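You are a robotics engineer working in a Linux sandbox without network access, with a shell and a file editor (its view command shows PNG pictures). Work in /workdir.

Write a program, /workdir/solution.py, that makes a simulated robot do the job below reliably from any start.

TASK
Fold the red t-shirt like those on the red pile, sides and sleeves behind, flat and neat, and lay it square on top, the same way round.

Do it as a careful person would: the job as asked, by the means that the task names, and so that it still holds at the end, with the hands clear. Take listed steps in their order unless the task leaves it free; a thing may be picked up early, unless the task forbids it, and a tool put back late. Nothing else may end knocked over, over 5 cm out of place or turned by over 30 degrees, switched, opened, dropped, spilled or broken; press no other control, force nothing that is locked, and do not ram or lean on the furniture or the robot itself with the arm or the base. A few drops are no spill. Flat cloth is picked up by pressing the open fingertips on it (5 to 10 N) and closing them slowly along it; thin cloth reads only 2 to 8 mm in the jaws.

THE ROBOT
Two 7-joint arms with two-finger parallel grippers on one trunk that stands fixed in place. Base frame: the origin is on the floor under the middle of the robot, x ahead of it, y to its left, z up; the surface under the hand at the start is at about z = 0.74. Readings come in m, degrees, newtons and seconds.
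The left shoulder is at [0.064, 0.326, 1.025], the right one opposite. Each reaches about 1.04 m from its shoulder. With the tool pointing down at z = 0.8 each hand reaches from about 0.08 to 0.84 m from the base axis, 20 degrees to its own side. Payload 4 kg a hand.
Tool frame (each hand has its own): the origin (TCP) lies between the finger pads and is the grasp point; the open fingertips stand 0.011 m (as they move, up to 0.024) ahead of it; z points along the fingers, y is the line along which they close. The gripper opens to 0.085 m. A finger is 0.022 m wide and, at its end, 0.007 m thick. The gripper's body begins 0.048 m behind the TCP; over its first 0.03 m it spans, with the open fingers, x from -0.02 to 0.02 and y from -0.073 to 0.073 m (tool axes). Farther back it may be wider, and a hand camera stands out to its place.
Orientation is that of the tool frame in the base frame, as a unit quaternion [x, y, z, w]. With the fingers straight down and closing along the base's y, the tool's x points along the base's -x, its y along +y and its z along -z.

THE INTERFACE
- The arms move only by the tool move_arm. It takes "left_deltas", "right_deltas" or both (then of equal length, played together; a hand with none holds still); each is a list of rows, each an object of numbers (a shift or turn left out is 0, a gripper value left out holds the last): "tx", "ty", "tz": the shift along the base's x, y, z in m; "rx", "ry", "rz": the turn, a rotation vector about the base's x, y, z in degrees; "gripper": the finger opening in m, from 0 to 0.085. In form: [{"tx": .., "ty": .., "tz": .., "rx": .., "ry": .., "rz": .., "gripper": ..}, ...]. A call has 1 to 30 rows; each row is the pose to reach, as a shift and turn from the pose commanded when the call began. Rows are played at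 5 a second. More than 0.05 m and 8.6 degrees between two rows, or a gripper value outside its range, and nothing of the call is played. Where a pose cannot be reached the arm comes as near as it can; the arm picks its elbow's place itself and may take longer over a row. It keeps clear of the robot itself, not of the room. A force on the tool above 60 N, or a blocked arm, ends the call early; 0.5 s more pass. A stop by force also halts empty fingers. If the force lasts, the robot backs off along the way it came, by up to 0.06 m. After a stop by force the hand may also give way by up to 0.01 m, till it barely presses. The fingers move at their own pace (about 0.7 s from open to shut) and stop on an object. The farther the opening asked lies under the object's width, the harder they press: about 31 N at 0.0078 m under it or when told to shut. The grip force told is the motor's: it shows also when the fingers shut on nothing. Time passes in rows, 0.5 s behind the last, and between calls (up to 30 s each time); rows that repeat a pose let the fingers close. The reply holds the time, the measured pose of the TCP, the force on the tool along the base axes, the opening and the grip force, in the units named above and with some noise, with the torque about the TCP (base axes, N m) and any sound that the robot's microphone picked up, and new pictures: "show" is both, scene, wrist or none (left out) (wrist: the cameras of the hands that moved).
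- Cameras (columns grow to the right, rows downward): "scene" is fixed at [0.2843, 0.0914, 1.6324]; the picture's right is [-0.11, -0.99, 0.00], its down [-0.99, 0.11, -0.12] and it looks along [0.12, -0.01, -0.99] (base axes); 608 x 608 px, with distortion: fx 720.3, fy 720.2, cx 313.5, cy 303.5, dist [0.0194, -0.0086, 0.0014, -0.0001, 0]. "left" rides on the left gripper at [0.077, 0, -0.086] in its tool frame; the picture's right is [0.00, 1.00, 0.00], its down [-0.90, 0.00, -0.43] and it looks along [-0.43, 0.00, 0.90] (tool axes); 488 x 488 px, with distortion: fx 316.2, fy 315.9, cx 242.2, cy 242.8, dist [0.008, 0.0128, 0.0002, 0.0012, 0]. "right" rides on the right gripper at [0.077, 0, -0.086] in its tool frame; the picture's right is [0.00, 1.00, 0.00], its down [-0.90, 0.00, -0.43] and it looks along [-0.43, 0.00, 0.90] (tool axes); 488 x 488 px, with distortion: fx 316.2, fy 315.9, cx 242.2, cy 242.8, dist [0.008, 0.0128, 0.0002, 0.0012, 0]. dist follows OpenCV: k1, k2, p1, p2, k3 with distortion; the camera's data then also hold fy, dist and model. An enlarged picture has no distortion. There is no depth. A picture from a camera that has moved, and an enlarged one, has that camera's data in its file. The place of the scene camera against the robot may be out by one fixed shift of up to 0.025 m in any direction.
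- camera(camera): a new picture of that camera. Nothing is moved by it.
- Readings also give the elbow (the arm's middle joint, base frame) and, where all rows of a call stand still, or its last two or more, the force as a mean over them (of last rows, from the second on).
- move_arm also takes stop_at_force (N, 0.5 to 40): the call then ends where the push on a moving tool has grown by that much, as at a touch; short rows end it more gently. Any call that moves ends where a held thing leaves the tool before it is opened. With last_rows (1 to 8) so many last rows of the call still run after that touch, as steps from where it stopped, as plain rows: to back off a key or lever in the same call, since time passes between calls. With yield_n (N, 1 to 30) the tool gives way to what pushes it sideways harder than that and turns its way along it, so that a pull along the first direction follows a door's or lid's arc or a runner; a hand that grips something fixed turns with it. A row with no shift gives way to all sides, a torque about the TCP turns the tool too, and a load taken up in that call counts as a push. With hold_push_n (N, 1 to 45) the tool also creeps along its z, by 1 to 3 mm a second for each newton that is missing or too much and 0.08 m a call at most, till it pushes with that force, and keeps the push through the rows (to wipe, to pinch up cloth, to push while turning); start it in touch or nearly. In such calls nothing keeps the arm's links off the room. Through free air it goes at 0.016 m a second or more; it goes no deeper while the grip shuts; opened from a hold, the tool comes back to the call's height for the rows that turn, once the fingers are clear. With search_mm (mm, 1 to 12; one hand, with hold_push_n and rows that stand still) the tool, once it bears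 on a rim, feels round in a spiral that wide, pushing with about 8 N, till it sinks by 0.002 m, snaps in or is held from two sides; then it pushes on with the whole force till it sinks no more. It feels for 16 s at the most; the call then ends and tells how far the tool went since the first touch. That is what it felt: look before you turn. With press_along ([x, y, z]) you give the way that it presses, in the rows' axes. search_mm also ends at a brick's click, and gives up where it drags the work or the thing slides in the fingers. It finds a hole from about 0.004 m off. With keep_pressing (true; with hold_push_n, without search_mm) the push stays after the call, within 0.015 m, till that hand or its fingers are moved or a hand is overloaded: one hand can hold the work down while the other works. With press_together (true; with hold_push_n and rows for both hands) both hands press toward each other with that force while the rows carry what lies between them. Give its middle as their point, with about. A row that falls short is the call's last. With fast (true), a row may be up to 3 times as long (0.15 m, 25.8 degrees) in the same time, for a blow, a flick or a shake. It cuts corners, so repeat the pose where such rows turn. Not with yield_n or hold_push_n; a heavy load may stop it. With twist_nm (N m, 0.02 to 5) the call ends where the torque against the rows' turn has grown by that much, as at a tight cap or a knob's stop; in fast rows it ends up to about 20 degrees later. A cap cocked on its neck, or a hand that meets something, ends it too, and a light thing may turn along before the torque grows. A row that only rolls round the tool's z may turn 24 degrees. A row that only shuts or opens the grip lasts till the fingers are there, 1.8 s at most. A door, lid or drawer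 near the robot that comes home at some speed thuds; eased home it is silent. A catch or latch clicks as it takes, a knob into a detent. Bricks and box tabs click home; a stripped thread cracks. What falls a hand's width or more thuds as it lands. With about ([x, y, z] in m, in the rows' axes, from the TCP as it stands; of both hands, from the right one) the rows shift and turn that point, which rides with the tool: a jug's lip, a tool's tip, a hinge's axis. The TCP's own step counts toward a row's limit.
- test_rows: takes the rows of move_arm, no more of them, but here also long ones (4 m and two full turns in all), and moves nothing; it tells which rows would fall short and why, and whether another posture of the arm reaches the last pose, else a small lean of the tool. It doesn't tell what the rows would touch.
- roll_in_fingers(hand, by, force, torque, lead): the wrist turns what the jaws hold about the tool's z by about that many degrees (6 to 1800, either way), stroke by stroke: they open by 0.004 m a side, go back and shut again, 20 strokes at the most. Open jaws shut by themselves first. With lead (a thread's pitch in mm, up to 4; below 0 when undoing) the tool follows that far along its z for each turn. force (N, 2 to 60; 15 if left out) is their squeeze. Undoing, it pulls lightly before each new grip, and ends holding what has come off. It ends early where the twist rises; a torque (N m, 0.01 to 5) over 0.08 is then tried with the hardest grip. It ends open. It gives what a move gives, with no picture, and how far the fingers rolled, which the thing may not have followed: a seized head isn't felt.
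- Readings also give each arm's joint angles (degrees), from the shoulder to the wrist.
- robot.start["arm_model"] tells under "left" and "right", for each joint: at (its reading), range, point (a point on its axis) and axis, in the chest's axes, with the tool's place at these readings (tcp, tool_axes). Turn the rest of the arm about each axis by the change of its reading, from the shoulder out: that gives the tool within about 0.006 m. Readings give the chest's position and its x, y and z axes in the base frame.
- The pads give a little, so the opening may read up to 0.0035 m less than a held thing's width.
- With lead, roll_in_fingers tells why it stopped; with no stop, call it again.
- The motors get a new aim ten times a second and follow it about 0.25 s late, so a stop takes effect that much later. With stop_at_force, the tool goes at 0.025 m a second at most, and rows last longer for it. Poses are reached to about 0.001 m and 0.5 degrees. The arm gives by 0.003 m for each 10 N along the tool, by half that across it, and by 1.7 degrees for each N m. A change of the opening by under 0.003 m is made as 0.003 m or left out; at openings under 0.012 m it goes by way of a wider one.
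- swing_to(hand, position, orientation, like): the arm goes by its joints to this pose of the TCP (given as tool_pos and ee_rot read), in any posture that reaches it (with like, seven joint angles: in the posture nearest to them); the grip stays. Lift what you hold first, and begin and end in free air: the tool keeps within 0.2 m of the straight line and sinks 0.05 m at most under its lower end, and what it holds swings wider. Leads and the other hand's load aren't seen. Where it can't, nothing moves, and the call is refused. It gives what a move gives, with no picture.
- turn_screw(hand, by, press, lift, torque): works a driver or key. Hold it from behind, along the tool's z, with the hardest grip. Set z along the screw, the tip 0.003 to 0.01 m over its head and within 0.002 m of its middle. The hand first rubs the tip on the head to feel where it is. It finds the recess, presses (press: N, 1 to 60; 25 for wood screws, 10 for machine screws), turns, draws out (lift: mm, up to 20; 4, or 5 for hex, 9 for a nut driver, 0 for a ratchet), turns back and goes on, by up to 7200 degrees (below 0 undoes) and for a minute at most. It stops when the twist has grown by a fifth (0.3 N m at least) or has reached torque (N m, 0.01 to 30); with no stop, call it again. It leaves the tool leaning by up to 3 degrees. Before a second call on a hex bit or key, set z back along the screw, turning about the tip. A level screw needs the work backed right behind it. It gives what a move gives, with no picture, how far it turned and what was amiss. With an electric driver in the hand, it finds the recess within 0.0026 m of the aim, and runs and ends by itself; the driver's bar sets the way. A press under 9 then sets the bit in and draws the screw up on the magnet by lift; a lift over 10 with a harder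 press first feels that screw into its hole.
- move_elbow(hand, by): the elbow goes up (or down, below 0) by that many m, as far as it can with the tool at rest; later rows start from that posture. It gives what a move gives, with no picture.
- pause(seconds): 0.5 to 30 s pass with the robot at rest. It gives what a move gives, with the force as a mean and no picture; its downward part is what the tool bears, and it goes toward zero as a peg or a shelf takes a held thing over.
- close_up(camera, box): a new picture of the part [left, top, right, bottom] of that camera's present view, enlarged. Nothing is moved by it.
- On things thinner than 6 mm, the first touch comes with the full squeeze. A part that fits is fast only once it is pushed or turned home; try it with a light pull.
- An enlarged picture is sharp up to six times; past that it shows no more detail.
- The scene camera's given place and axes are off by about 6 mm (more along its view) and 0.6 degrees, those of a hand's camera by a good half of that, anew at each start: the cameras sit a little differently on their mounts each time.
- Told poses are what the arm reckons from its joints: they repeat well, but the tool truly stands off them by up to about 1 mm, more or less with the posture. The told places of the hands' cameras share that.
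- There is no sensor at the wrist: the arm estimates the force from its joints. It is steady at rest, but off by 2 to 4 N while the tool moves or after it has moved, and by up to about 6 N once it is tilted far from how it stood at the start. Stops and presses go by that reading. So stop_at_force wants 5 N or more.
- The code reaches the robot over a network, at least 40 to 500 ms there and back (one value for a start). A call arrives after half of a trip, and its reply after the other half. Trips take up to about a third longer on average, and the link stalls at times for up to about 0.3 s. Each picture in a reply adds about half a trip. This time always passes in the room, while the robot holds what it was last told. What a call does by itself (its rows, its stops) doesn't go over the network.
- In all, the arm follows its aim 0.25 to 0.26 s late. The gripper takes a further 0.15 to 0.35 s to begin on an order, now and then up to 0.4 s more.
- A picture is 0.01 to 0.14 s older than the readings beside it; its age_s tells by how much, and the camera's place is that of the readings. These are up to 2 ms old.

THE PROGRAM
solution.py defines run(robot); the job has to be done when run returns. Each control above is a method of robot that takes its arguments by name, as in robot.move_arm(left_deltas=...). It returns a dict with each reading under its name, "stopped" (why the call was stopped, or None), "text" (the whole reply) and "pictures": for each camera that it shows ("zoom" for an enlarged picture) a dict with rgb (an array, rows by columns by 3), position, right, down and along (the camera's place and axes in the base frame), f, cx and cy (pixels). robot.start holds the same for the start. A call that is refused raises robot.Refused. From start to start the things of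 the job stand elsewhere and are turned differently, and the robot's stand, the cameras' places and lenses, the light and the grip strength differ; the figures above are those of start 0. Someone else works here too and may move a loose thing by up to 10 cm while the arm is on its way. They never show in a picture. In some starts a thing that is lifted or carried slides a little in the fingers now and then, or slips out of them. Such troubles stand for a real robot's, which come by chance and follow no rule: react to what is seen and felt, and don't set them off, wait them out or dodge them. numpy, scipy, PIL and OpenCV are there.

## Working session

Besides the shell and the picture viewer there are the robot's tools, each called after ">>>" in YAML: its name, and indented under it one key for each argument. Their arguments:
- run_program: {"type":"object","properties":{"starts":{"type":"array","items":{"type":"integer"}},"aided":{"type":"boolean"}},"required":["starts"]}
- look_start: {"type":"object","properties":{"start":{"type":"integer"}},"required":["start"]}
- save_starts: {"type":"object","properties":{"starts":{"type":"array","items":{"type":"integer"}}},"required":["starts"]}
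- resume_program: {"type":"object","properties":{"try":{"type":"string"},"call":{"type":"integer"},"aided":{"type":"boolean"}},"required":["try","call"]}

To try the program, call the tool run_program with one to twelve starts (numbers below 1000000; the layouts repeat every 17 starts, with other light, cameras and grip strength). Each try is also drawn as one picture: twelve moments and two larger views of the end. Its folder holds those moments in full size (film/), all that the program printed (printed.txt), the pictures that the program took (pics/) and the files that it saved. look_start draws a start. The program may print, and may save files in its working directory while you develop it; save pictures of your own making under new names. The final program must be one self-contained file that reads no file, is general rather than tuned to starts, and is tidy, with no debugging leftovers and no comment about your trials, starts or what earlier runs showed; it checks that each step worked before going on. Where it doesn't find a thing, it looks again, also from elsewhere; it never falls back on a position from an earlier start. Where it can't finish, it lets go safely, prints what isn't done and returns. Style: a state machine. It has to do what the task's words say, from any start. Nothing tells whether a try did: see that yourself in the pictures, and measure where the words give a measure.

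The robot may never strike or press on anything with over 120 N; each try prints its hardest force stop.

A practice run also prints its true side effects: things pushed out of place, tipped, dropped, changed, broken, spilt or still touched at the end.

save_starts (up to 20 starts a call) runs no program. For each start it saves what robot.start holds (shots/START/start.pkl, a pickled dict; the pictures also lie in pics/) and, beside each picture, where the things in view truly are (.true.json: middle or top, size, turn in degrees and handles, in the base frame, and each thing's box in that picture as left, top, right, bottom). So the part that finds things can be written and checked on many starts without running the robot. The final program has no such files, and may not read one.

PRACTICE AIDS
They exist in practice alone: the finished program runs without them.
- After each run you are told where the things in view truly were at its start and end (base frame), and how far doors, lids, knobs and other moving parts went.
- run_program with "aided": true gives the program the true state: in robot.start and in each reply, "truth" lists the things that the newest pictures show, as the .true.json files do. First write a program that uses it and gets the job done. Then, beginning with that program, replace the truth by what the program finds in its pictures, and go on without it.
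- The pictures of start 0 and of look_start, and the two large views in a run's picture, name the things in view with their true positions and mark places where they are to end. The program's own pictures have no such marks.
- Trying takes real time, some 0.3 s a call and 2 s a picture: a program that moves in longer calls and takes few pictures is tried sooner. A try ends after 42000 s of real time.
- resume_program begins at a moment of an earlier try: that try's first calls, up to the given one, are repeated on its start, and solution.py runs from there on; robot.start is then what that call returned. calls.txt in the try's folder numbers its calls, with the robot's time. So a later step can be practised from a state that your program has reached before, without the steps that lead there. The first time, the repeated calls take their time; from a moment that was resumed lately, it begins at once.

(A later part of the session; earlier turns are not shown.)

```bash
cd /workdir; cat src/c_see.py
```

```text
# ---------------------------------------------------------------- seeing

def redness(rgb):
    rgb = cv2.GaussianBlur(rgb.astype(np.float32), (0, 0), 0.7)
    return (rgb[..., 0] - rgb[..., 1]) / (rgb[..., 0] + rgb[..., 1] + 12)


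def project(picture, points):
    """Pixels of points in the base frame; far outside for those behind the camera."""
    offset = np.asarray(points) - np.asarray(picture["position"])
    depth = offset @ np.asarray(picture["along"])
    x = offset @ np.asarray(picture["right"]) / np.maximum(depth, 1e-3)
    y = offset @ np.asarray(picture["down"]) / np.maximum(depth, 1e-3)
    k = picture.get("dist")
    if k is not None:
        r2 = np.minimum(x * x + y * y, 2.0)
        scale = 1 + k[0] * r2 + k[1] * r2 * r2
        x, y = (x * scale + 2 * k[2] * x * y + k[3] * (r2 + 2 * x * x),
                y * scale + 2 * k[3] * x * y + k[2] * (r2 + 2 * y * y))
    pixels = np.stack([picture["f"] * x + picture["cx"],
                       picture.get("fy", picture["f"]) * y + picture["cy"]], -1)
    return np.where((depth > 0.02)[..., None], np.clip(pixels, -1e4, 1e4), -1e4)


def past_fingers(picture):
    """A weight for each pixel of a hand camera: none where the gripper is in the way."""
    rows, cols = picture["rgb"].shape[:2]
    x = np.abs(np.arange(cols) - picture["cx"])[None, :] / picture["f"]
    y = (np.arange(rows) - picture["cy"])[:, None] / picture["f"]
    gap = 0.29 - 4.0 * (OPEN - picture.get("opening", OPEN))
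    free = (y < 0.115) | ((x < gap) & (y < 0.52)) | (x > 0.52 + 1.1 * (y - 0.115))
    free[[0, -1], :] = False
    free[:, [0, -1]] = False
    return np.minimum(cv2.distanceTransform(free.astype(np.uint8), cv2.DIST_L2, 3) / 30, 1)


def disc(radius):
    size = 2 * max(int(round(radius)), 1) + 1
    return cv2.getStructuringElement(cv2.MORPH_ELLIPSE, (size, size))


class TopView:
    """Pictures of the hand cameras, laid together on a level plane at height z."""

    def __init__(self, pictures, z, low=(0.0, -1.3), high=(1.3, 1.3), cell=0.003):
        self.low, self.cell = np.array(low, float), cell
        self.xy = np.stack(np.meshgrid(*(np.arange(a, b, cell) for a, b in zip(low, high)),
                                       indexing="ij"), -1)
        points = np.dstack([self.xy, np.full(self.xy.shape[:2], z)])
        self.layers = []
        for picture in pictures:
            pixels = project(picture, points).astype(np.float32)
            planes = np.dstack([redness(picture["rgb"]), picture["rgb"].mean(2),
                                past_fingers(picture)]).astype(np.float32)
            red, grey, weight = cv2.split(cv2.remap(planes, pixels, None, cv2.INTER_LINEAR))
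            ray = points - np.asarray(picture["position"])
            weight = weight * (ray[..., 2] ** 2 / norm(ray) ** 3) ** 2
            self.layers.append((red, grey, weight))
        total = sum(weight for _, _, weight in self.layers)
        self.seen = total > 0
        self.red = sum(red * weight for red, _, weight in self.layers) / (total + 1e-12)
        self.grey = sum(grey * weight for _, grey, weight in self.layers) / (total + 1e-12)

    def sample(self, plane, points, order=1):
        index = (np.asarray(points, float) - self.low) / self.cell
        return ndimage.map_coordinates(np.asarray(plane, np.float32), np.moveaxis(index, -1, 0).reshape(2, -1),
                                       order=order).reshape(index.shape[:-1])

    def grow(self, mask, by):
        change = cv2.dilate if by > 0 else cv2.erode
        return change(mask.astype(np.uint8), disc(abs(by) / self.cell)) > 0

    def blobs(self, table=None, without=None, least=0.004):
        """The red things in view, largest first."""
        level = 0.28
        if table is not None:
            margin = table.margin(self.xy)
            level = np.where(margin > 0.012, 0.19, np.where(margin > -0.08, 0.29, 9))
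        red = self.red > level
        if without is not None:
            red &= ~without
        speck = 0.004 if table is None else self.cell
        red = self.grow(self.grow(red, -speck), speck)
        labels, count = ndimage.label(red)
        sizes = ndimage.sum(red, labels, range(1, count + 1)) * self.cell ** 2
        return [Blob(self, labels == k + 1) for k in np.argsort(-sizes) if sizes[k] > least]


class Blob:
    """One red thing in a top view, with the pale print on it."""

    def __init__(self, view, red):
        self.view = view
        self.mask = ndimage.binary_fill_holes(view.grow(view.grow(red, 0.006), -0.006) | red)
        self.points = view.xy[self.mask]
        self.area = len(self.points) * view.cell ** 2
        self.centre = self.points.mean(0)
        contours, _ = cv2.findContours(self.mask.astype(np.uint8), cv2.RETR_EXTERNAL, cv2.CHAIN_APPROX_NONE)
        self.outline = view.low + max(contours, key=len)[:, 0, ::-1] * view.cell
        inside = self.mask.astype(np.uint8)
        signed = cv2.distanceTransform(inside, cv2.DIST_L2, 5) - cv2.distanceTransform(1 - inside, cv2.DIST_L2, 5)
        self.signed = (signed - 0.5 * np.sign(signed)) * view.cell
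        self.whole = bool(view.seen[view.grow(self.mask, 0.01)].all())
        pale = (view.grow(self.mask, -0.008) & (view.red < 0.6 * np.median(view.red[red]))
                & (view.grey > 1.3 * np.median(view.grey[red])))
        self.print_points = view.xy[pale]
        self.print_area = len(self.print_points) * view.cell ** 2

    def mark(self, near):
        """The middle of the print that lies nearest, and the heading of its lines; None if there is none."""
        points = self.print_points
        for radius in (0.12, 0.09, 0.085):
            points = self.print_points[norm(self.print_points - near) < radius]
            if len(points) * self.view.cell ** 2 < 0.002:
                return None
            near = points.mean(0)
        return near, heading(np.linalg.eigh(np.cov(points.T))[1][:, 1])

    def tip(self, way):
        """The corner that reaches farthest along `way`, the way from it into the cloth, and
        whether the view ends there."""
        tip = self.outline[np.argmax(self.outline @ way)]
        inward = unit(self.points[norm(self.points - tip) < 0.04].mean(0) - tip)
        cut = self.view.sample(self.view.seen, tip + 0.008 * np.array([way, -inward])).min() < 0.5
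        return tip, inward, bool(cut)

    def sharpest(self, penalty):
        """The corner that stands out most, but for a `penalty` on the places of the outline."""
        size = 2 * int(0.03 / self.view.cell) + 1
        kernel = disc(size // 2).astype(np.float32)
        fill = self.view.sample(cv2.filter2D(self.mask.astype(np.float32), -1, kernel / kernel.sum()), self.outline)
        return self.outline[np.argmin(fill - 1.5 * norm(self.outline - self.centre) + penalty)]

    def grip_for(self, tip, opening):
        """Where to pinch this corner, and the way into the cloth, so that the fingers get no other cloth."""
        place = self.points[norm(self.points - tip) < 0.019].mean(0)
        inward = heading(self.points[norm(self.points - tip) < 0.03].mean(0) - tip)

        def foreign(angle):
            way = toward(angle)
            fingers = [place + 0.012 * way + side * (opening / 2 + 0.007) * left_of(way) for side in (1, -1)]
            return self.depth(fingers).max() + 1e-4 * abs(angle - inward)
        return place, toward(min(inward + np.arange(-30, 31, 5), key=foreign))

    def depth(self, points):
        """The distance of the points from the outline, positive inside."""
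        index = np.clip((np.asarray(points) - self.view.low) / self.view.cell, 0, np.array(self.mask.shape) - 1.001)
        return self.view.sample(self.signed, self.view.low + index * self.view.cell)

    def edge(self, start, way):
        """Where a ray from inside leaves the cloth."""
        points = start + np.arange(0, 0.8, 0.001)[:, None] * way
        inside = self.depth(points) > 0
        if not inside.any():
            raise Setback("the cloth is not where it was laid")
        first = inside.argmax()
        return points[first + np.append(inside[first:], False).argmin() - 1]


class Frame:
    """Axes on the table: `along` runs to the right and `back` away from the robot."""

    def __init__(self, corner, back):
        self.corner, self.back, self.along = corner, back, -left_of(back)

    def point(self, along, back):
        return self.corner + np.multiply.outer(along, self.along) + np.multiply.outer(back, self.back)

    def local(self, xy):
        offset = np.asarray(xy)[..., :2] - self.corner
        return offset @ self.along, offset @ self.back


class Table(Frame):
    """The table top, from its near left corner."""

    def __init__(self, corner, back, depth):
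        super().__init__(corner, back)
        self.depth = depth

    def margin(self, xy):
        along, back = self.local(xy)
        return np.minimum(along, np.minimum(back, self.depth - back))


def find_table(view, inside):
    """The table under the point `inside`, and whether its left end was seen."""
    edge = []
    for red, grey, weight in view.layers:
        seen = view.grow(weight > 0, -0.01) & ~view.grow(view.grow(red > 0.3, -0.006), 0.03)
        top = view.grow(view.grow((red < 0.11) & (grey > 95), -0.012), 0.012)
        edge.append(view.xy[seen & top & ~view.grow(top, -view.cell)])
    edge = np.concatenate(edge)
    best = (0, None, None)
    for angle in np.arange(-65, 65, 0.25):
        back = toward(angle)
        counts, bins = np.histogram(edge @ back, np.arange(0.1, max(inside @ back - 0.05, 0.15), 0.004))
        counts = np.convolve(counts, [1, 2, 1], "same")
        if counts.max() > best[0]:
            best = (counts.max(), back, bins[counts.argmax()] + 0.002)
    if best[0] * view.cell < 0.5:
        return None, False
    _, back, near = best
    along = -left_of(back)

    def first_edge(start, way, across):
        """How far from `start` the first straight step in brightness lies, and whether there is one."""
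        steps = np.arange(0, 1.4, view.cell)
        points = start + steps[:, None, None] * way + across[None, :, None] * left_of(way)
        strength = np.zeros(len(steps) - 4)
        seen_to = 0.0
        for red, grey, weight in view.layers:
            valid = view.sample(view.grow(weight > 0, -0.01) & ~view.grow(red > 0.3, 0.02), points) > 0.9
            value = np.log(view.sample(grey, points) + 10)
            change = np.where(valid[4:] & valid[:-4], value[4:] - value[:-4], np.nan)
            enough = np.isfinite(change).sum(1) > 0.4 * len(across)
            if enough.any():
                low, high = np.nanpercentile(change[enough], [25, 75], axis=1)
                strength[enough] = np.maximum(strength[enough], np.maximum(low, -high))
                seen_to = max(seen_to, steps[2:-2][enough].max())
        found = np.flatnonzero(strength > 0.05)
        if not len(found):
            return seen_to, False
        return steps[2 + found[0] + strength[found[0]:found[0] + 5].argmax()], True

    foot = inside + (near - inside @ back) * back
    across = np.arange(-0.22, 0.22, 0.01)
    depth = 0.5 + first_edge(foot + 0.5 * back - 0.15 * along, back, across)[0]
    to_left, left_seen = first_edge(foot + 0.33 * back, -along, across)
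    return Table(foot - to_left * along, back, depth), left_seen


class Packet:
    """A folded shirt seen from above: its middle, the way to its collar and its size."""

    def __init__(self, centre, up, width, length):
        self.centre, self.up, self.width, self.length = np.array(centre), np.array(up), width, length
        self.side = left_of(self.up)

    def point(self, up, side):
        return self.centre + up * self.up + side * self.side

    def local(self, xy):
        offset = np.asarray(xy)[..., :2] - self.centre
        return offset @ self.up, offset @ self.side

    def corners(self):
        return np.array([self.point(u * self.length / 2, s * self.width / 2)
                         for u, s in ((1, 1), (1, -1), (-1, -1), (-1, 1))])

    def distance(self, xy):
        """From its edge, negative inside."""
        up, side = self.local(xy)
        up, side = np.abs(up) - self.length / 2, np.abs(side) - self.width / 2
        return np.hypot(np.maximum(up, 0), np.maximum(side, 0)) + np.minimum(np.maximum(up, side), 0)

    def moved(self, by, turn=0.0):
        return Packet(self.centre + by, toward(heading(self.up) + turn), self.width, self.length)

    def drawn(self, place, to):
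        """How it comes to lie when this place of it is drawn straight to a point."""
        packet = self
        for steps in range(12, 0, -1):
            lever = packet.point(*place) - packet.centre
            step = (to - packet.point(*place)) / steps
            spin = left_of(lever) @ step / (0.125 ** 2 + lever @ lever)
            packet = packet.moved(step - spin * left_of(lever), np.degrees(spin))
        return packet

    def offset(self, goal):
        return norm(self.corners() - goal.corners()).max()


def fit_packet(blob, up=None):
    """The rectangle along the blob's sides and fold that ends at the collar's points. Unless
    `up` says roughly where the collar is, it is at the end whose edge is the more jagged."""
    centre, size, angle = cv2.minAreaRect(blob.outline.astype(np.float32))
    if (size[0] < size[1]) if up is None else abs(toward(angle) @ up) < 0.7:
        size, angle = size[::-1], angle + 90
    packet = Packet(centre, toward(angle), size[1], size[0])
    along, across = packet.local(blob.outline)
    roughness = []
    for end in (1, -1):
        rim = (end * along > packet.length / 2 - 0.045) & (np.abs(across) < 0.4 * packet.width)
        curve = np.polyfit(across[rim], along[rim], 2) if rim.sum() > 10 else [0]
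        roughness.append(np.std(along[rim] - np.polyval(curve, across[rim])) if rim.any() else 0)
    if roughness[1] > roughness[0] if up is None else packet.up @ up < 0:
        angle, along = angle + 180, -along
    body = blob.outline[along < packet.length / 2 - 0.06]

    def build(p):
        top = np.array(centre) + size[0] * toward(angle) / 2
        way = toward(p[0])
        return Packet(top + p[1] * left_of(way) - p[3] / 2 * way, way, p[2], p[3])

    packet = build(optimize.least_squares(lambda p: build(p).distance(body), [angle, 0, size[1], size[0]],
                                          loss="soft_l1", f_scale=0.003, x_scale=[100, 1, 1, 1]).x)
    along, across = packet.local(blob.outline)
    points = [along[(np.abs(sign * across - 0.07) < 0.05)].max(initial=0) for sign in (1, -1)]
    extra = np.mean(points) - packet.length / 2
    packet = Packet(packet.point(extra / 2, 0), packet.up, packet.width, packet.length + extra)
    packet.misfit = float(np.mean(np.abs(packet.distance(body))))
    return packet


def along_line(*corners):
    return np.concatenate([np.linspace(a, b, max(round(norm(np.subtract(b, a)) / 0.014), 1), endpoint=False)
                           for a, b in zip(corners, corners[1:])])


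class Pattern:
    """One half of the flat shirt, laid somewhere on the table. Its places are given from the
    middle of the hem, out to the side and up to the collar."""

    HEM, ARMPIT, CUFF, SLEEVE = (0.252, 0.0), (0.25, 0.423), (0.293, 0.408), (0.368, 0.527)
    SHOULDER, NECK, PRINT = (0.206, 0.628), (0.075, 0.688), 0.475
    COLLAR = along_line((-0.097, 0.672), (-0.075, 0.688), (-0.04, 0.674), (0.0, 0.67), (0.04, 0.674), NECK, (0.097, 0.672))
    TOP = np.concatenate([COLLAR, COLLAR, along_line((0.097, 0.672), SHOULDER, (0.28, 0.582))])
    ARM = along_line((0.28, 0.582), SLEEVE, CUFF, ARMPIT, (0.25, 0.3))
    FOOT = along_line((-0.06, 0.0), HEM, (0.25, 0.38))
    BODY = np.array([(out, up) for out in (0.02, 0.1, 0.18) for up in np.arange(0.3, 0.62, 0.06)])

    def __init__(self, origin, angle, mirror):
        self.origin, self.angle, self.mirror = np.array(origin), angle, mirror
        self.up = toward(angle)
        self.out = mirror * left_of(self.up)

    def point(self, place):
        return self.origin + np.asarray(place) @ np.array([self.out, self.up])

    def misfit(self, blob, rim, shifts=np.zeros(2)):
        """The mean distance of this part of the pattern's edge from the outline."""
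        return np.minimum(np.abs(blob.depth(self.point(rim) + shifts[..., None, :])), 0.02).mean(-1)

    def uncovered(self, blob, places, shifts=np.zeros(2)):
        return np.clip(-blob.depth(self.point(places) + shifts[..., None, :]), 0, 0.02).mean(-1)

    def refined(self, blob, rim):
        pivot = rim.mean(0)

        def build(p):
            turned = Pattern((0, 0), self.angle + np.degrees(p[2] / 0.2), self.mirror)
            return Pattern(self.point(pivot) + p[:2] - turned.point(pivot), turned.angle, self.mirror)

        def residual(p):
            return np.append(blob.depth(build(p).point(rim)), 0.1 * p)

        return build(optimize.least_squares(residual, np.zeros(3), loss="cauchy", f_scale=0.005, max_nfev=25,
                                            jac=lambda p: optimize.approx_fprime(p, residual, 0.001)).x)


class Side:
    """One side of the shirt as it lies: `top` is the pattern fitted to collar and shoulder,
    `foot` the one fitted to the hem's corner (None if that does not lie open)."""

    def __init__(self, blob, top):
        self.top = top
        expected = top.point(Pattern.HEM)
        near = blob.outline[norm(blob.outline - expected) < 0.2]
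        self.corner, self.foot = None, None
        self.doubt = (top.misfit(blob, Pattern.TOP) + 0.3 * top.misfit(blob, Pattern.ARM)
                      + top.uncovered(blob, Pattern.BODY))
        if not len(near):
            self.doubt += 0.02
            return
        self.corner = near[np.argmax(near @ (0.5 * top.out - top.up))]
        self.doubt += 0.03 * norm(self.corner - expected)
        offsets = np.array([(out, up) for out in np.arange(-0.04, 0.07, 0.01) for up in np.arange(-0.06, 0.04, 0.01)])
        guesses = []
        for angle in top.angle + np.arange(-40, 41, 4):
            foot = Pattern((0, 0), angle, top.mirror)
            shifts = self.corner - foot.point(Pattern.HEM - offsets)
            misfit = foot.misfit(blob, Pattern.FOOT, shifts) + foot.uncovered(blob, [(0.2, 0.05), (0.1, 0.05)], shifts)
            guesses.append((misfit.min(), Pattern(shifts[misfit.argmin()], angle, top.mirror)))
        foot = min(guesses, key=lambda guess: guess[0])[1].refined(blob, Pattern.FOOT)
        if foot.misfit(blob, Pattern.FOOT) < 0.0032:
            self.foot = foot


def find_sides(blob):
    """The places where a side of the pattern fits the blob's outline, the surest first."""
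    anchors = blob.outline[::max(int(0.006 / blob.view.cell), 1)]
    guesses = []
    for mirror in (1, -1):
        for angle in range(0, 360, 4):
            top = Pattern((0, 0), angle, mirror)
            shifts = anchors - top.point(Pattern.NECK)
            misfit = (top.misfit(blob, Pattern.TOP, shifts) + 0.3 * top.misfit(blob, Pattern.ARM[::2], shifts)
                      + top.uncovered(blob, Pattern.BODY[::2], shifts))
            guesses.append((misfit.min(), Pattern(shifts[misfit.argmin()], angle, mirror)))
    tops = []
    for _, top in sorted(guesses, key=lambda guess: guess[0]):
        if len(tops) < 5 and all(t.mirror != top.mirror or norm(t.point(t.NECK) - top.point(t.NECK)) > 0.04 for t in tops):
            tops.append(top)
    return sorted((Side(blob, top.refined(blob, Pattern.TOP)) for top in tops), key=lambda side: side.doubt)
```

```bash
cd /workdir; cat src/d_cell.py
```

```text
# ---------------------------------------------------------------- skills

class Bench:
    """The work place as far as it is known, and what the hands can do there."""

    def __init__(self, robot):
        self.arms = Arms(robot)
        self.level = 0.74
        self.table = None
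        self.pile = None
        self.spot = None
        self.twist = {}

    def above(self, xy, height):
        return at(xy, self.level + height)

    def room(self, xy):
        """The distance from the table's edges and from the pile."""
        return np.minimum(self.table.margin(xy), self.pile.distance(xy))

    def places(self, step=0.015):
        along, back = np.meshgrid(np.arange(0.0, 1.4, step), np.arange(0.0, self.table.depth, step))
        return self.table.point(along.ravel(), back.ravel())

    def beyond(self, hand, xy, radius):
        """How far the places lie outside the region in which that hand works with ease."""
        arm = self.arms[hand]
        r, offset = arm.radius(xy), xy - arm.shoulder[:2]
        across = offset[..., 1] * (-1 if hand == "left" else 1)
        limits = [r - radius, 0.28 - r, np.minimum(0.27 - xy[..., 0], 0.6 - np.abs(xy[..., 1])),
                  0.24 * across - 0.97 * offset[..., 0], self.table.local(xy)[1] - self.table.depth + 0.1]
        return np.maximum(limits, 0).sum(0)

    def aside(self, hand):
        """A pose out of the other hand's way."""
        arm = self.arms[hand]
        pos = self.above(arm.shoulder[:2] + ([0.42, 0.08] if hand == "left" else [0.3, -0.32]), 0.45)
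        return Pose(pos, arm.yaw_for(pos), OPEN, lean=10)

    def go(self, ways, step=0.09, **options):
        """A move that has to arrive, with everything still in the hands that were to keep it."""
        holding = [hand for hand in HANDS if self.arms.holds(hand)]
        stop = self.arms.move(ways, step, **options)
        for hand in holding:
            if self.arms.pose[hand].grip == 0 and not self.arms.holds(hand):
                raise Setback(f"the cloth slipped out of the {hand} hand")
        if stop and "stop_at_force" not in options:
            raise Stuck(stop)
        return stop

    @staticmethod
    def through(*stations):
        """The ways of the hands through stations, each of which has a pose for every hand."""
        return {hand: [station[hand] for station in stations] for hand in stations[0]}

    def look(self, targets, height=0.52, **others):
        """Pictures of places on the table, one for each hand named."""
        poses = {hand: self.arms[hand].overlook(xy, self.level + height, self.level) for hand, xy in targets.items()}
        self.go({**poses, **others}, step=0.12, show="wrist")
        return self.arms.pictures(targets)

    def cloth(self, pictures, near, reach=0.5, height=0.003, cell=0.003):
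        """The shirt, or its part around `near`, as these pictures show it."""
        view = TopView(pictures, self.level + height, near - reach, near + reach, cell)
        blobs = view.blobs(self.table, self.pile.distance(view.xy) < 0.025, least=0.0006)
        if not blobs:
            raise Setback("no cloth in view")
        return min(blobs, key=lambda blob: norm(blob.points - near).min() - 2 * blob.area)

    def pinch_pose(self, hand, xy, inward, opening, yaw=None):
        """The pose at which both fingertips touch the table around xy. They close across `inward`
        as nearly as the arm's reach allows, with the hand turned about as `yaw` if that is given."""
        arm = self.arms[hand]
        near = arm.yaw_for(xy) if yaw is None else yaw
        wish = near + wrap(heading(inward) - near, 180)
        turns, leans = (grid.ravel() for grid in np.meshgrid(np.arange(-90, 91, 3.0), np.arange(-50, 51, 1.0)))
        middle = arm.yaw_for(xy)
        yaws = np.clip(wish + turns, middle - 160, middle + 160)
        tilts = leans[:, None] * toward(yaws).T
        strain = arm.strain(self.above(xy, finger_reach(opening)), tilts)
        best = np.argmin(np.abs(yaws - wish) + 1.2 * np.abs(leans) + 1e5 * strain)
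        if strain[best] > 0.005:
            raise Setback("the cloth lies out of reach")
        lean = np.radians(abs(leans[best]))
        back = finger_reach(opening) * np.sin(lean) - min(0.057 * lean, 0.008)
        pos = self.above(xy - back * unit(tilts[best]), finger_reach(opening) * np.cos(lean) + 0.011 * np.sin(lean))
        return Pose(pos, yaws[best], opening, tilt=tilts[best])

    def closing(self, hand, opening, sweep):
        """Poses that shut the fingers with their tips at one height. With a `sweep` direction the
        finger ahead stands still on the cloth, while the other follows it along the table."""
        start = self.arms.pose[hand]
        poses = []
        for k, grip in enumerate(np.linspace(opening, 0, self.closing_rows + 1)[1:]):
            pose = start.raised(finger_reach(grip) - finger_reach(opening) - 0.002 + 0.0006 * (k % 2)).but(grip=grip)
            if sweep is not None:
                pose = pose.but(pos=pose.pos + at((opening - grip) / 2 * sweep, 0), tilt=start.tilt + (cant(grip) - cant(opening)) * sweep)
            poses.append(pose)
        return poses

    def pinch(self, places, opening=0.05, thick=0.002, yaws=None, sweeps=()):
        """Presses the open fingertips on the cloth and shuts them slowly along it. `places` holds
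        for each hand the point and the way in which the cloth is to leave the fingers. The hands
        in `sweeps` close across the cloth's edge instead of along it, and so get all its layers."""
        arms = self.arms
        poses = {}
        openings = opening if isinstance(opening, dict) else dict.fromkeys(places, opening)
        self.closing_rows = int(np.ceil(max(openings.values()) / 0.01))
        for hand, (xy, inward) in places.items():
            pose = self.pinch_pose(hand, xy, left_of(inward) if hand in sweeps else inward, openings[hand], (yaws or {}).get(hand))
            poses[hand] = pose.but(tilt=pose.tilt + cant(openings[hand]) * unit(inward)) if hand in sweeps else pose
        self.go({hand: [pose.raised(thick + 0.05), pose.raised(thick + 0.012)] for hand, pose in poses.items()},
                step=[0.09, 0.04])
        ways = {}
        for hand, pose in poses.items():
            if not self.go({hand: pose.raised(-0.014)}, 0.005, stop_at_force=6):
                raise Setback("the fingers did not meet the table")
            inward = unit(places[hand][1])
            self.twist[hand] = pose.yaw - heading(inward)
            ways[hand] = self.closing(hand, openings[hand], inward if hand in sweeps else None)
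        self.go(ways, step=0.04, rest=3)
        stalled = [hand for hand in places if arms.reading[hand + "_grip_force"] < 5]
        if stalled:
            arms.move(self.lift(stalled, 0.003), rest=3)
        if not all(arms.holds(hand) and arms.width(hand) > 0.0014 for hand in places):
            self.release(places)
            raise Missed("the fingers pinched too little")

    def pinch_tip(self, hand, tip, way):
        """Looks closely at a corner of the cloth that points along `way`, and pinches it."""
        for _ in range(3):
            pose = self.pinch_pose(hand, tip, way, OPEN)
            self.go({hand: pose.but(pos=pose.pos - 0.13 * self.arms[hand].orientation(pose).apply([0, 0, 1]))},
                    show="wrist")
            blob = self.cloth(self.arms.pictures([hand]), tip, reach=0.14, height=0.006, cell=0.0015)
            tip, inward, cut = blob.tip(way)
            if not cut:
                return self.pinch({hand: (tip + 0.022 * inward, inward)}, 0.04, thick=0.004)
        raise Setback("the corner is not where it was seen")

    def release(self, hands, opening=0.035, rise=0.1):
        """Opens the fingers where they are and draws them back off the cloth."""
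        ways = {}
        for hand in hands:
            pose = self.arms.pose[hand]
            away = unit([0, 0, 1] - self.arms.rot(hand).apply([0, 0, 1])) * (pose.pos[2] < self.level + 0.3)
            ways[hand] = [pose.but(pos=pose.pos + way * away, grip=opening)
                          for way in (0.001, 0.002, 0.003, 0.005, 0.025, rise)]
        self.go(ways, step=[0.04] * 5 + [0.08])

    def lift(self, hands, height=0.04):
        return {hand: self.arms.pose[hand].raised(height) for hand in hands}

    def carrying(self, hand, xy, height, pull):
        """A pose for a hand that holds cloth, turned so that the cloth leaves it along `pull`."""
        now = self.arms.pose[hand].yaw
        return Pose(self.above(xy, height),
                    self.arms[hand].yaw_for(xy, now + wrap(heading(pull) + self.twist[hand] - now)))

    def turning_yaw(self, hand, start, stations, across, turn):
        """The yaw for a pinch that closes across `across`, from which the hand can turn with the cloth
        and go to the stations with its camera clear of what is below."""
        arm = self.arms[hand]
        tilt = arm.easy_tilt(Pose(self.above(stations[-1], 0.05)))

        def cost(yaw):
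            return (abs(arm.yaw_for(start, yaw) - yaw) + max(tilt @ toward(yaw + turn) - 10, 0)
                    + sum(abs(arm.yaw_for(xy, yaw + turn) - yaw - turn) for xy in stations)
                    + 0.01 * abs(yaw + turn / 2 - arm.yaw_for(start)))
        return min(heading(across) + 180 * np.arange(-1, 4), key=cost)

    def crossing(self, left, right):
        """How far two hands at these places get under each other's arms."""
        depth = 0
        for hand, own, far, sign in (("right", right, left, 1), ("left", left, right, -1)):
            shoulder = self.arms[other(hand)].shoulder[:2]
            arm, offset = far - shoulder, own - shoulder
            aside = sign * (arm[..., 1] * offset[..., 0] - arm[..., 0] * offset[..., 1]) / norm(arm)
            depth = depth + np.maximum(0.12 - aside, 0) * (norm(offset) < norm(arm) + 0.1)
        return depth

    def pushing(self, xy, pile, lean):
        """The pose that holds the right hand's open fingertips just over the table at xy, side by
        side along the pile; it leans to the right by `lean`, or by what its reach needs."""
        leans, cants = (grid.ravel() for grid in np.meshgrid(np.arange(-15, lean + 26.0), np.arange(-20, 21.0)))
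        tilts = cants[:, None] * pile.up - leans[:, None] * pile.side
        reach = finger_reach(OPEN)
        best = np.argmin(np.abs(leans - lean) + 3 * np.abs(cants) + 1e5 * self.arms["right"].strain(self.above(xy, reach + 0.008), tilts))
        tilt = np.radians(tilts[best])
        height = 0.004 + reach * np.cos(norm(tilt)) + 0.011 * abs(tilt @ pile.side) + 0.05 * abs(tilt @ pile.up)
        return Pose(self.above(xy - reach * tilt, height), heading(pile.side), OPEN, tilt=tilts[best])

    def slide_pile(self, goal, lean):
        """Pushes the pile by its lowest edge until its middle is at this place."""
        pile = self.pile
        way, distance = unit(goal - pile.centre), norm(goal - pile.centre)
        touch = pile.centre - way * (pile.width / 2 + 0.016) / abs(way @ pile.side)
        poses = [self.pushing(touch + run * way, pile, lean) for run in np.linspace(-0.04, distance, 6)]
        end = poses[-1].but(pos=poses[-1].pos - at(0.03 * way, 0))
        self.go({"right": [poses[0].raised(0.16), poses[0], *poses[1:], end, end.raised(0.14)], "left": self.aside("left")},
                step=[0.1, 0.045] + [0.025] * 6 + [0.07])
        self.pile = pile.moved(goal - pile.centre)

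    def abreast(self, middle, along, span, height):
        """Poses of both hands that hold cloth between them; `along` runs from the left to the right one."""
        return {hand: self.carrying(hand, middle - sign * span / 2 * along, height, sign * along)
                for hand, sign in zip(HANDS, (1, -1))}

    def span(self):
        return norm(self.arms.pose["right"].pos - self.arms.pose["left"].pos)

    def tension(self):
        """How hard the cloth between the hands pulls them together."""
        way = unit(self.arms.pos("right") - self.arms.pos("left"))
        return float((self.arms.force("left") - self.arms.force("right")) @ way / 2)

    def plan_lane(self, way, span, hang, reach):
        """Where to lay cloth that hangs from both hands, moving away from the robot (`way` 1) or
        toward it (-1). Gives a frame at the middle of the held edge and how far the hands can travel."""
        ends = dict(zip(HANDS, (-span / 2, span / 2)))
        overhang = {"left": 0.03, "right": 0.085}
        origins = self.places()
        plans = []
        for angle in range(-60, 61, 5):
            lanes = Frame(origins, toward(heading(self.table.back) + angle))
            cost = 0.0004 * abs(angle) + 1.5 * np.maximum(0.03 - self.room(lanes.point(0, -way * hang)), 0)
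            for hand, end in ends.items():
                for along, into, radius, weight in ((end, 0, reach, 2), (end, 0.29, 0.72, 1), (end, hang - 0.12, 0.9, 2),
                                                    (end, hang, 0.9, 0.5), (end, hang / 2, 0, 0.02)):
                    cost += weight * self.beyond(hand, lanes.point(along, -way * into), radius)
                for extra, into in ((0.02, 0), (overhang[hand], 0.2), (overhang[hand] / 2, 0.4)):
                    cost += 3 * np.maximum(0.025 - self.room(lanes.point(end + np.sign(end) * extra, -way * into)), 0)
            if span < 0.65:
                far, near = (lanes.point(0, -way * into) for into in (-0.01, 0.45)[::int(way)])
                cost += 2 * (self.beyond("left", far, 0.84) + self.beyond("right", near, 0.8) + self.crossing(far, near))
            cost += 3 * np.maximum(span / 2 + 0.1 - (self.pile.centre - origins) @ lanes.along, 0)
            plans.append((cost.min(), Frame(origins[cost.argmin()], lanes.back)))
        lane = min(plans, key=lambda plan: plan[0])[1]
        travels = np.arange(hang, 0.3, -0.01)
        excess = sum(self.beyond(hand, lane.point(end + 0 * travels, -way * travels), 0.92) for hand, end in ends.items())
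        return lane, travels[np.argmin(excess)]

    def hang_and_lay(self, way, span, hang, reach=0.85, drop=0.035):
        """Lifts the cloth by the two pinches, spreads it and lays it down so that it trails
        behind the hands."""
        lane, travel = self.plan_lane(way, span, hang, reach)
        self.spot = lane.point(0, -way * 0.22)

        def poses(into, height, span):
            return self.abreast(lane.point(0, -way * into), lane.along, span, height)
        safe = min(span, max(self.span() + 0.01, span - 0.12))
        self.go(self.through(self.lift(HANDS), poses(travel, hang, safe)), step=[0.04, 0.075], rest=2 * (safe == span))
        for _ in range(2):
            if self.span() > span - 0.003 or not self.go(poses(travel, hang, span), 0.01, stop_at_force=6):
                break
            if self.tension() > 3.5:
                break
        span = self.span() - np.clip((self.tension() - 4) / 400, 0, 0.03)
        self.go(self.through(poses(travel - 0.03, hang - 0.03, span), poses(min(travel - 0.04, 0.4), 0.41, span),
                             poses(0.04, drop + 0.025, span), poses(0, drop, span - 0.02)), step=self.pace)
        self.release(HANDS)
```

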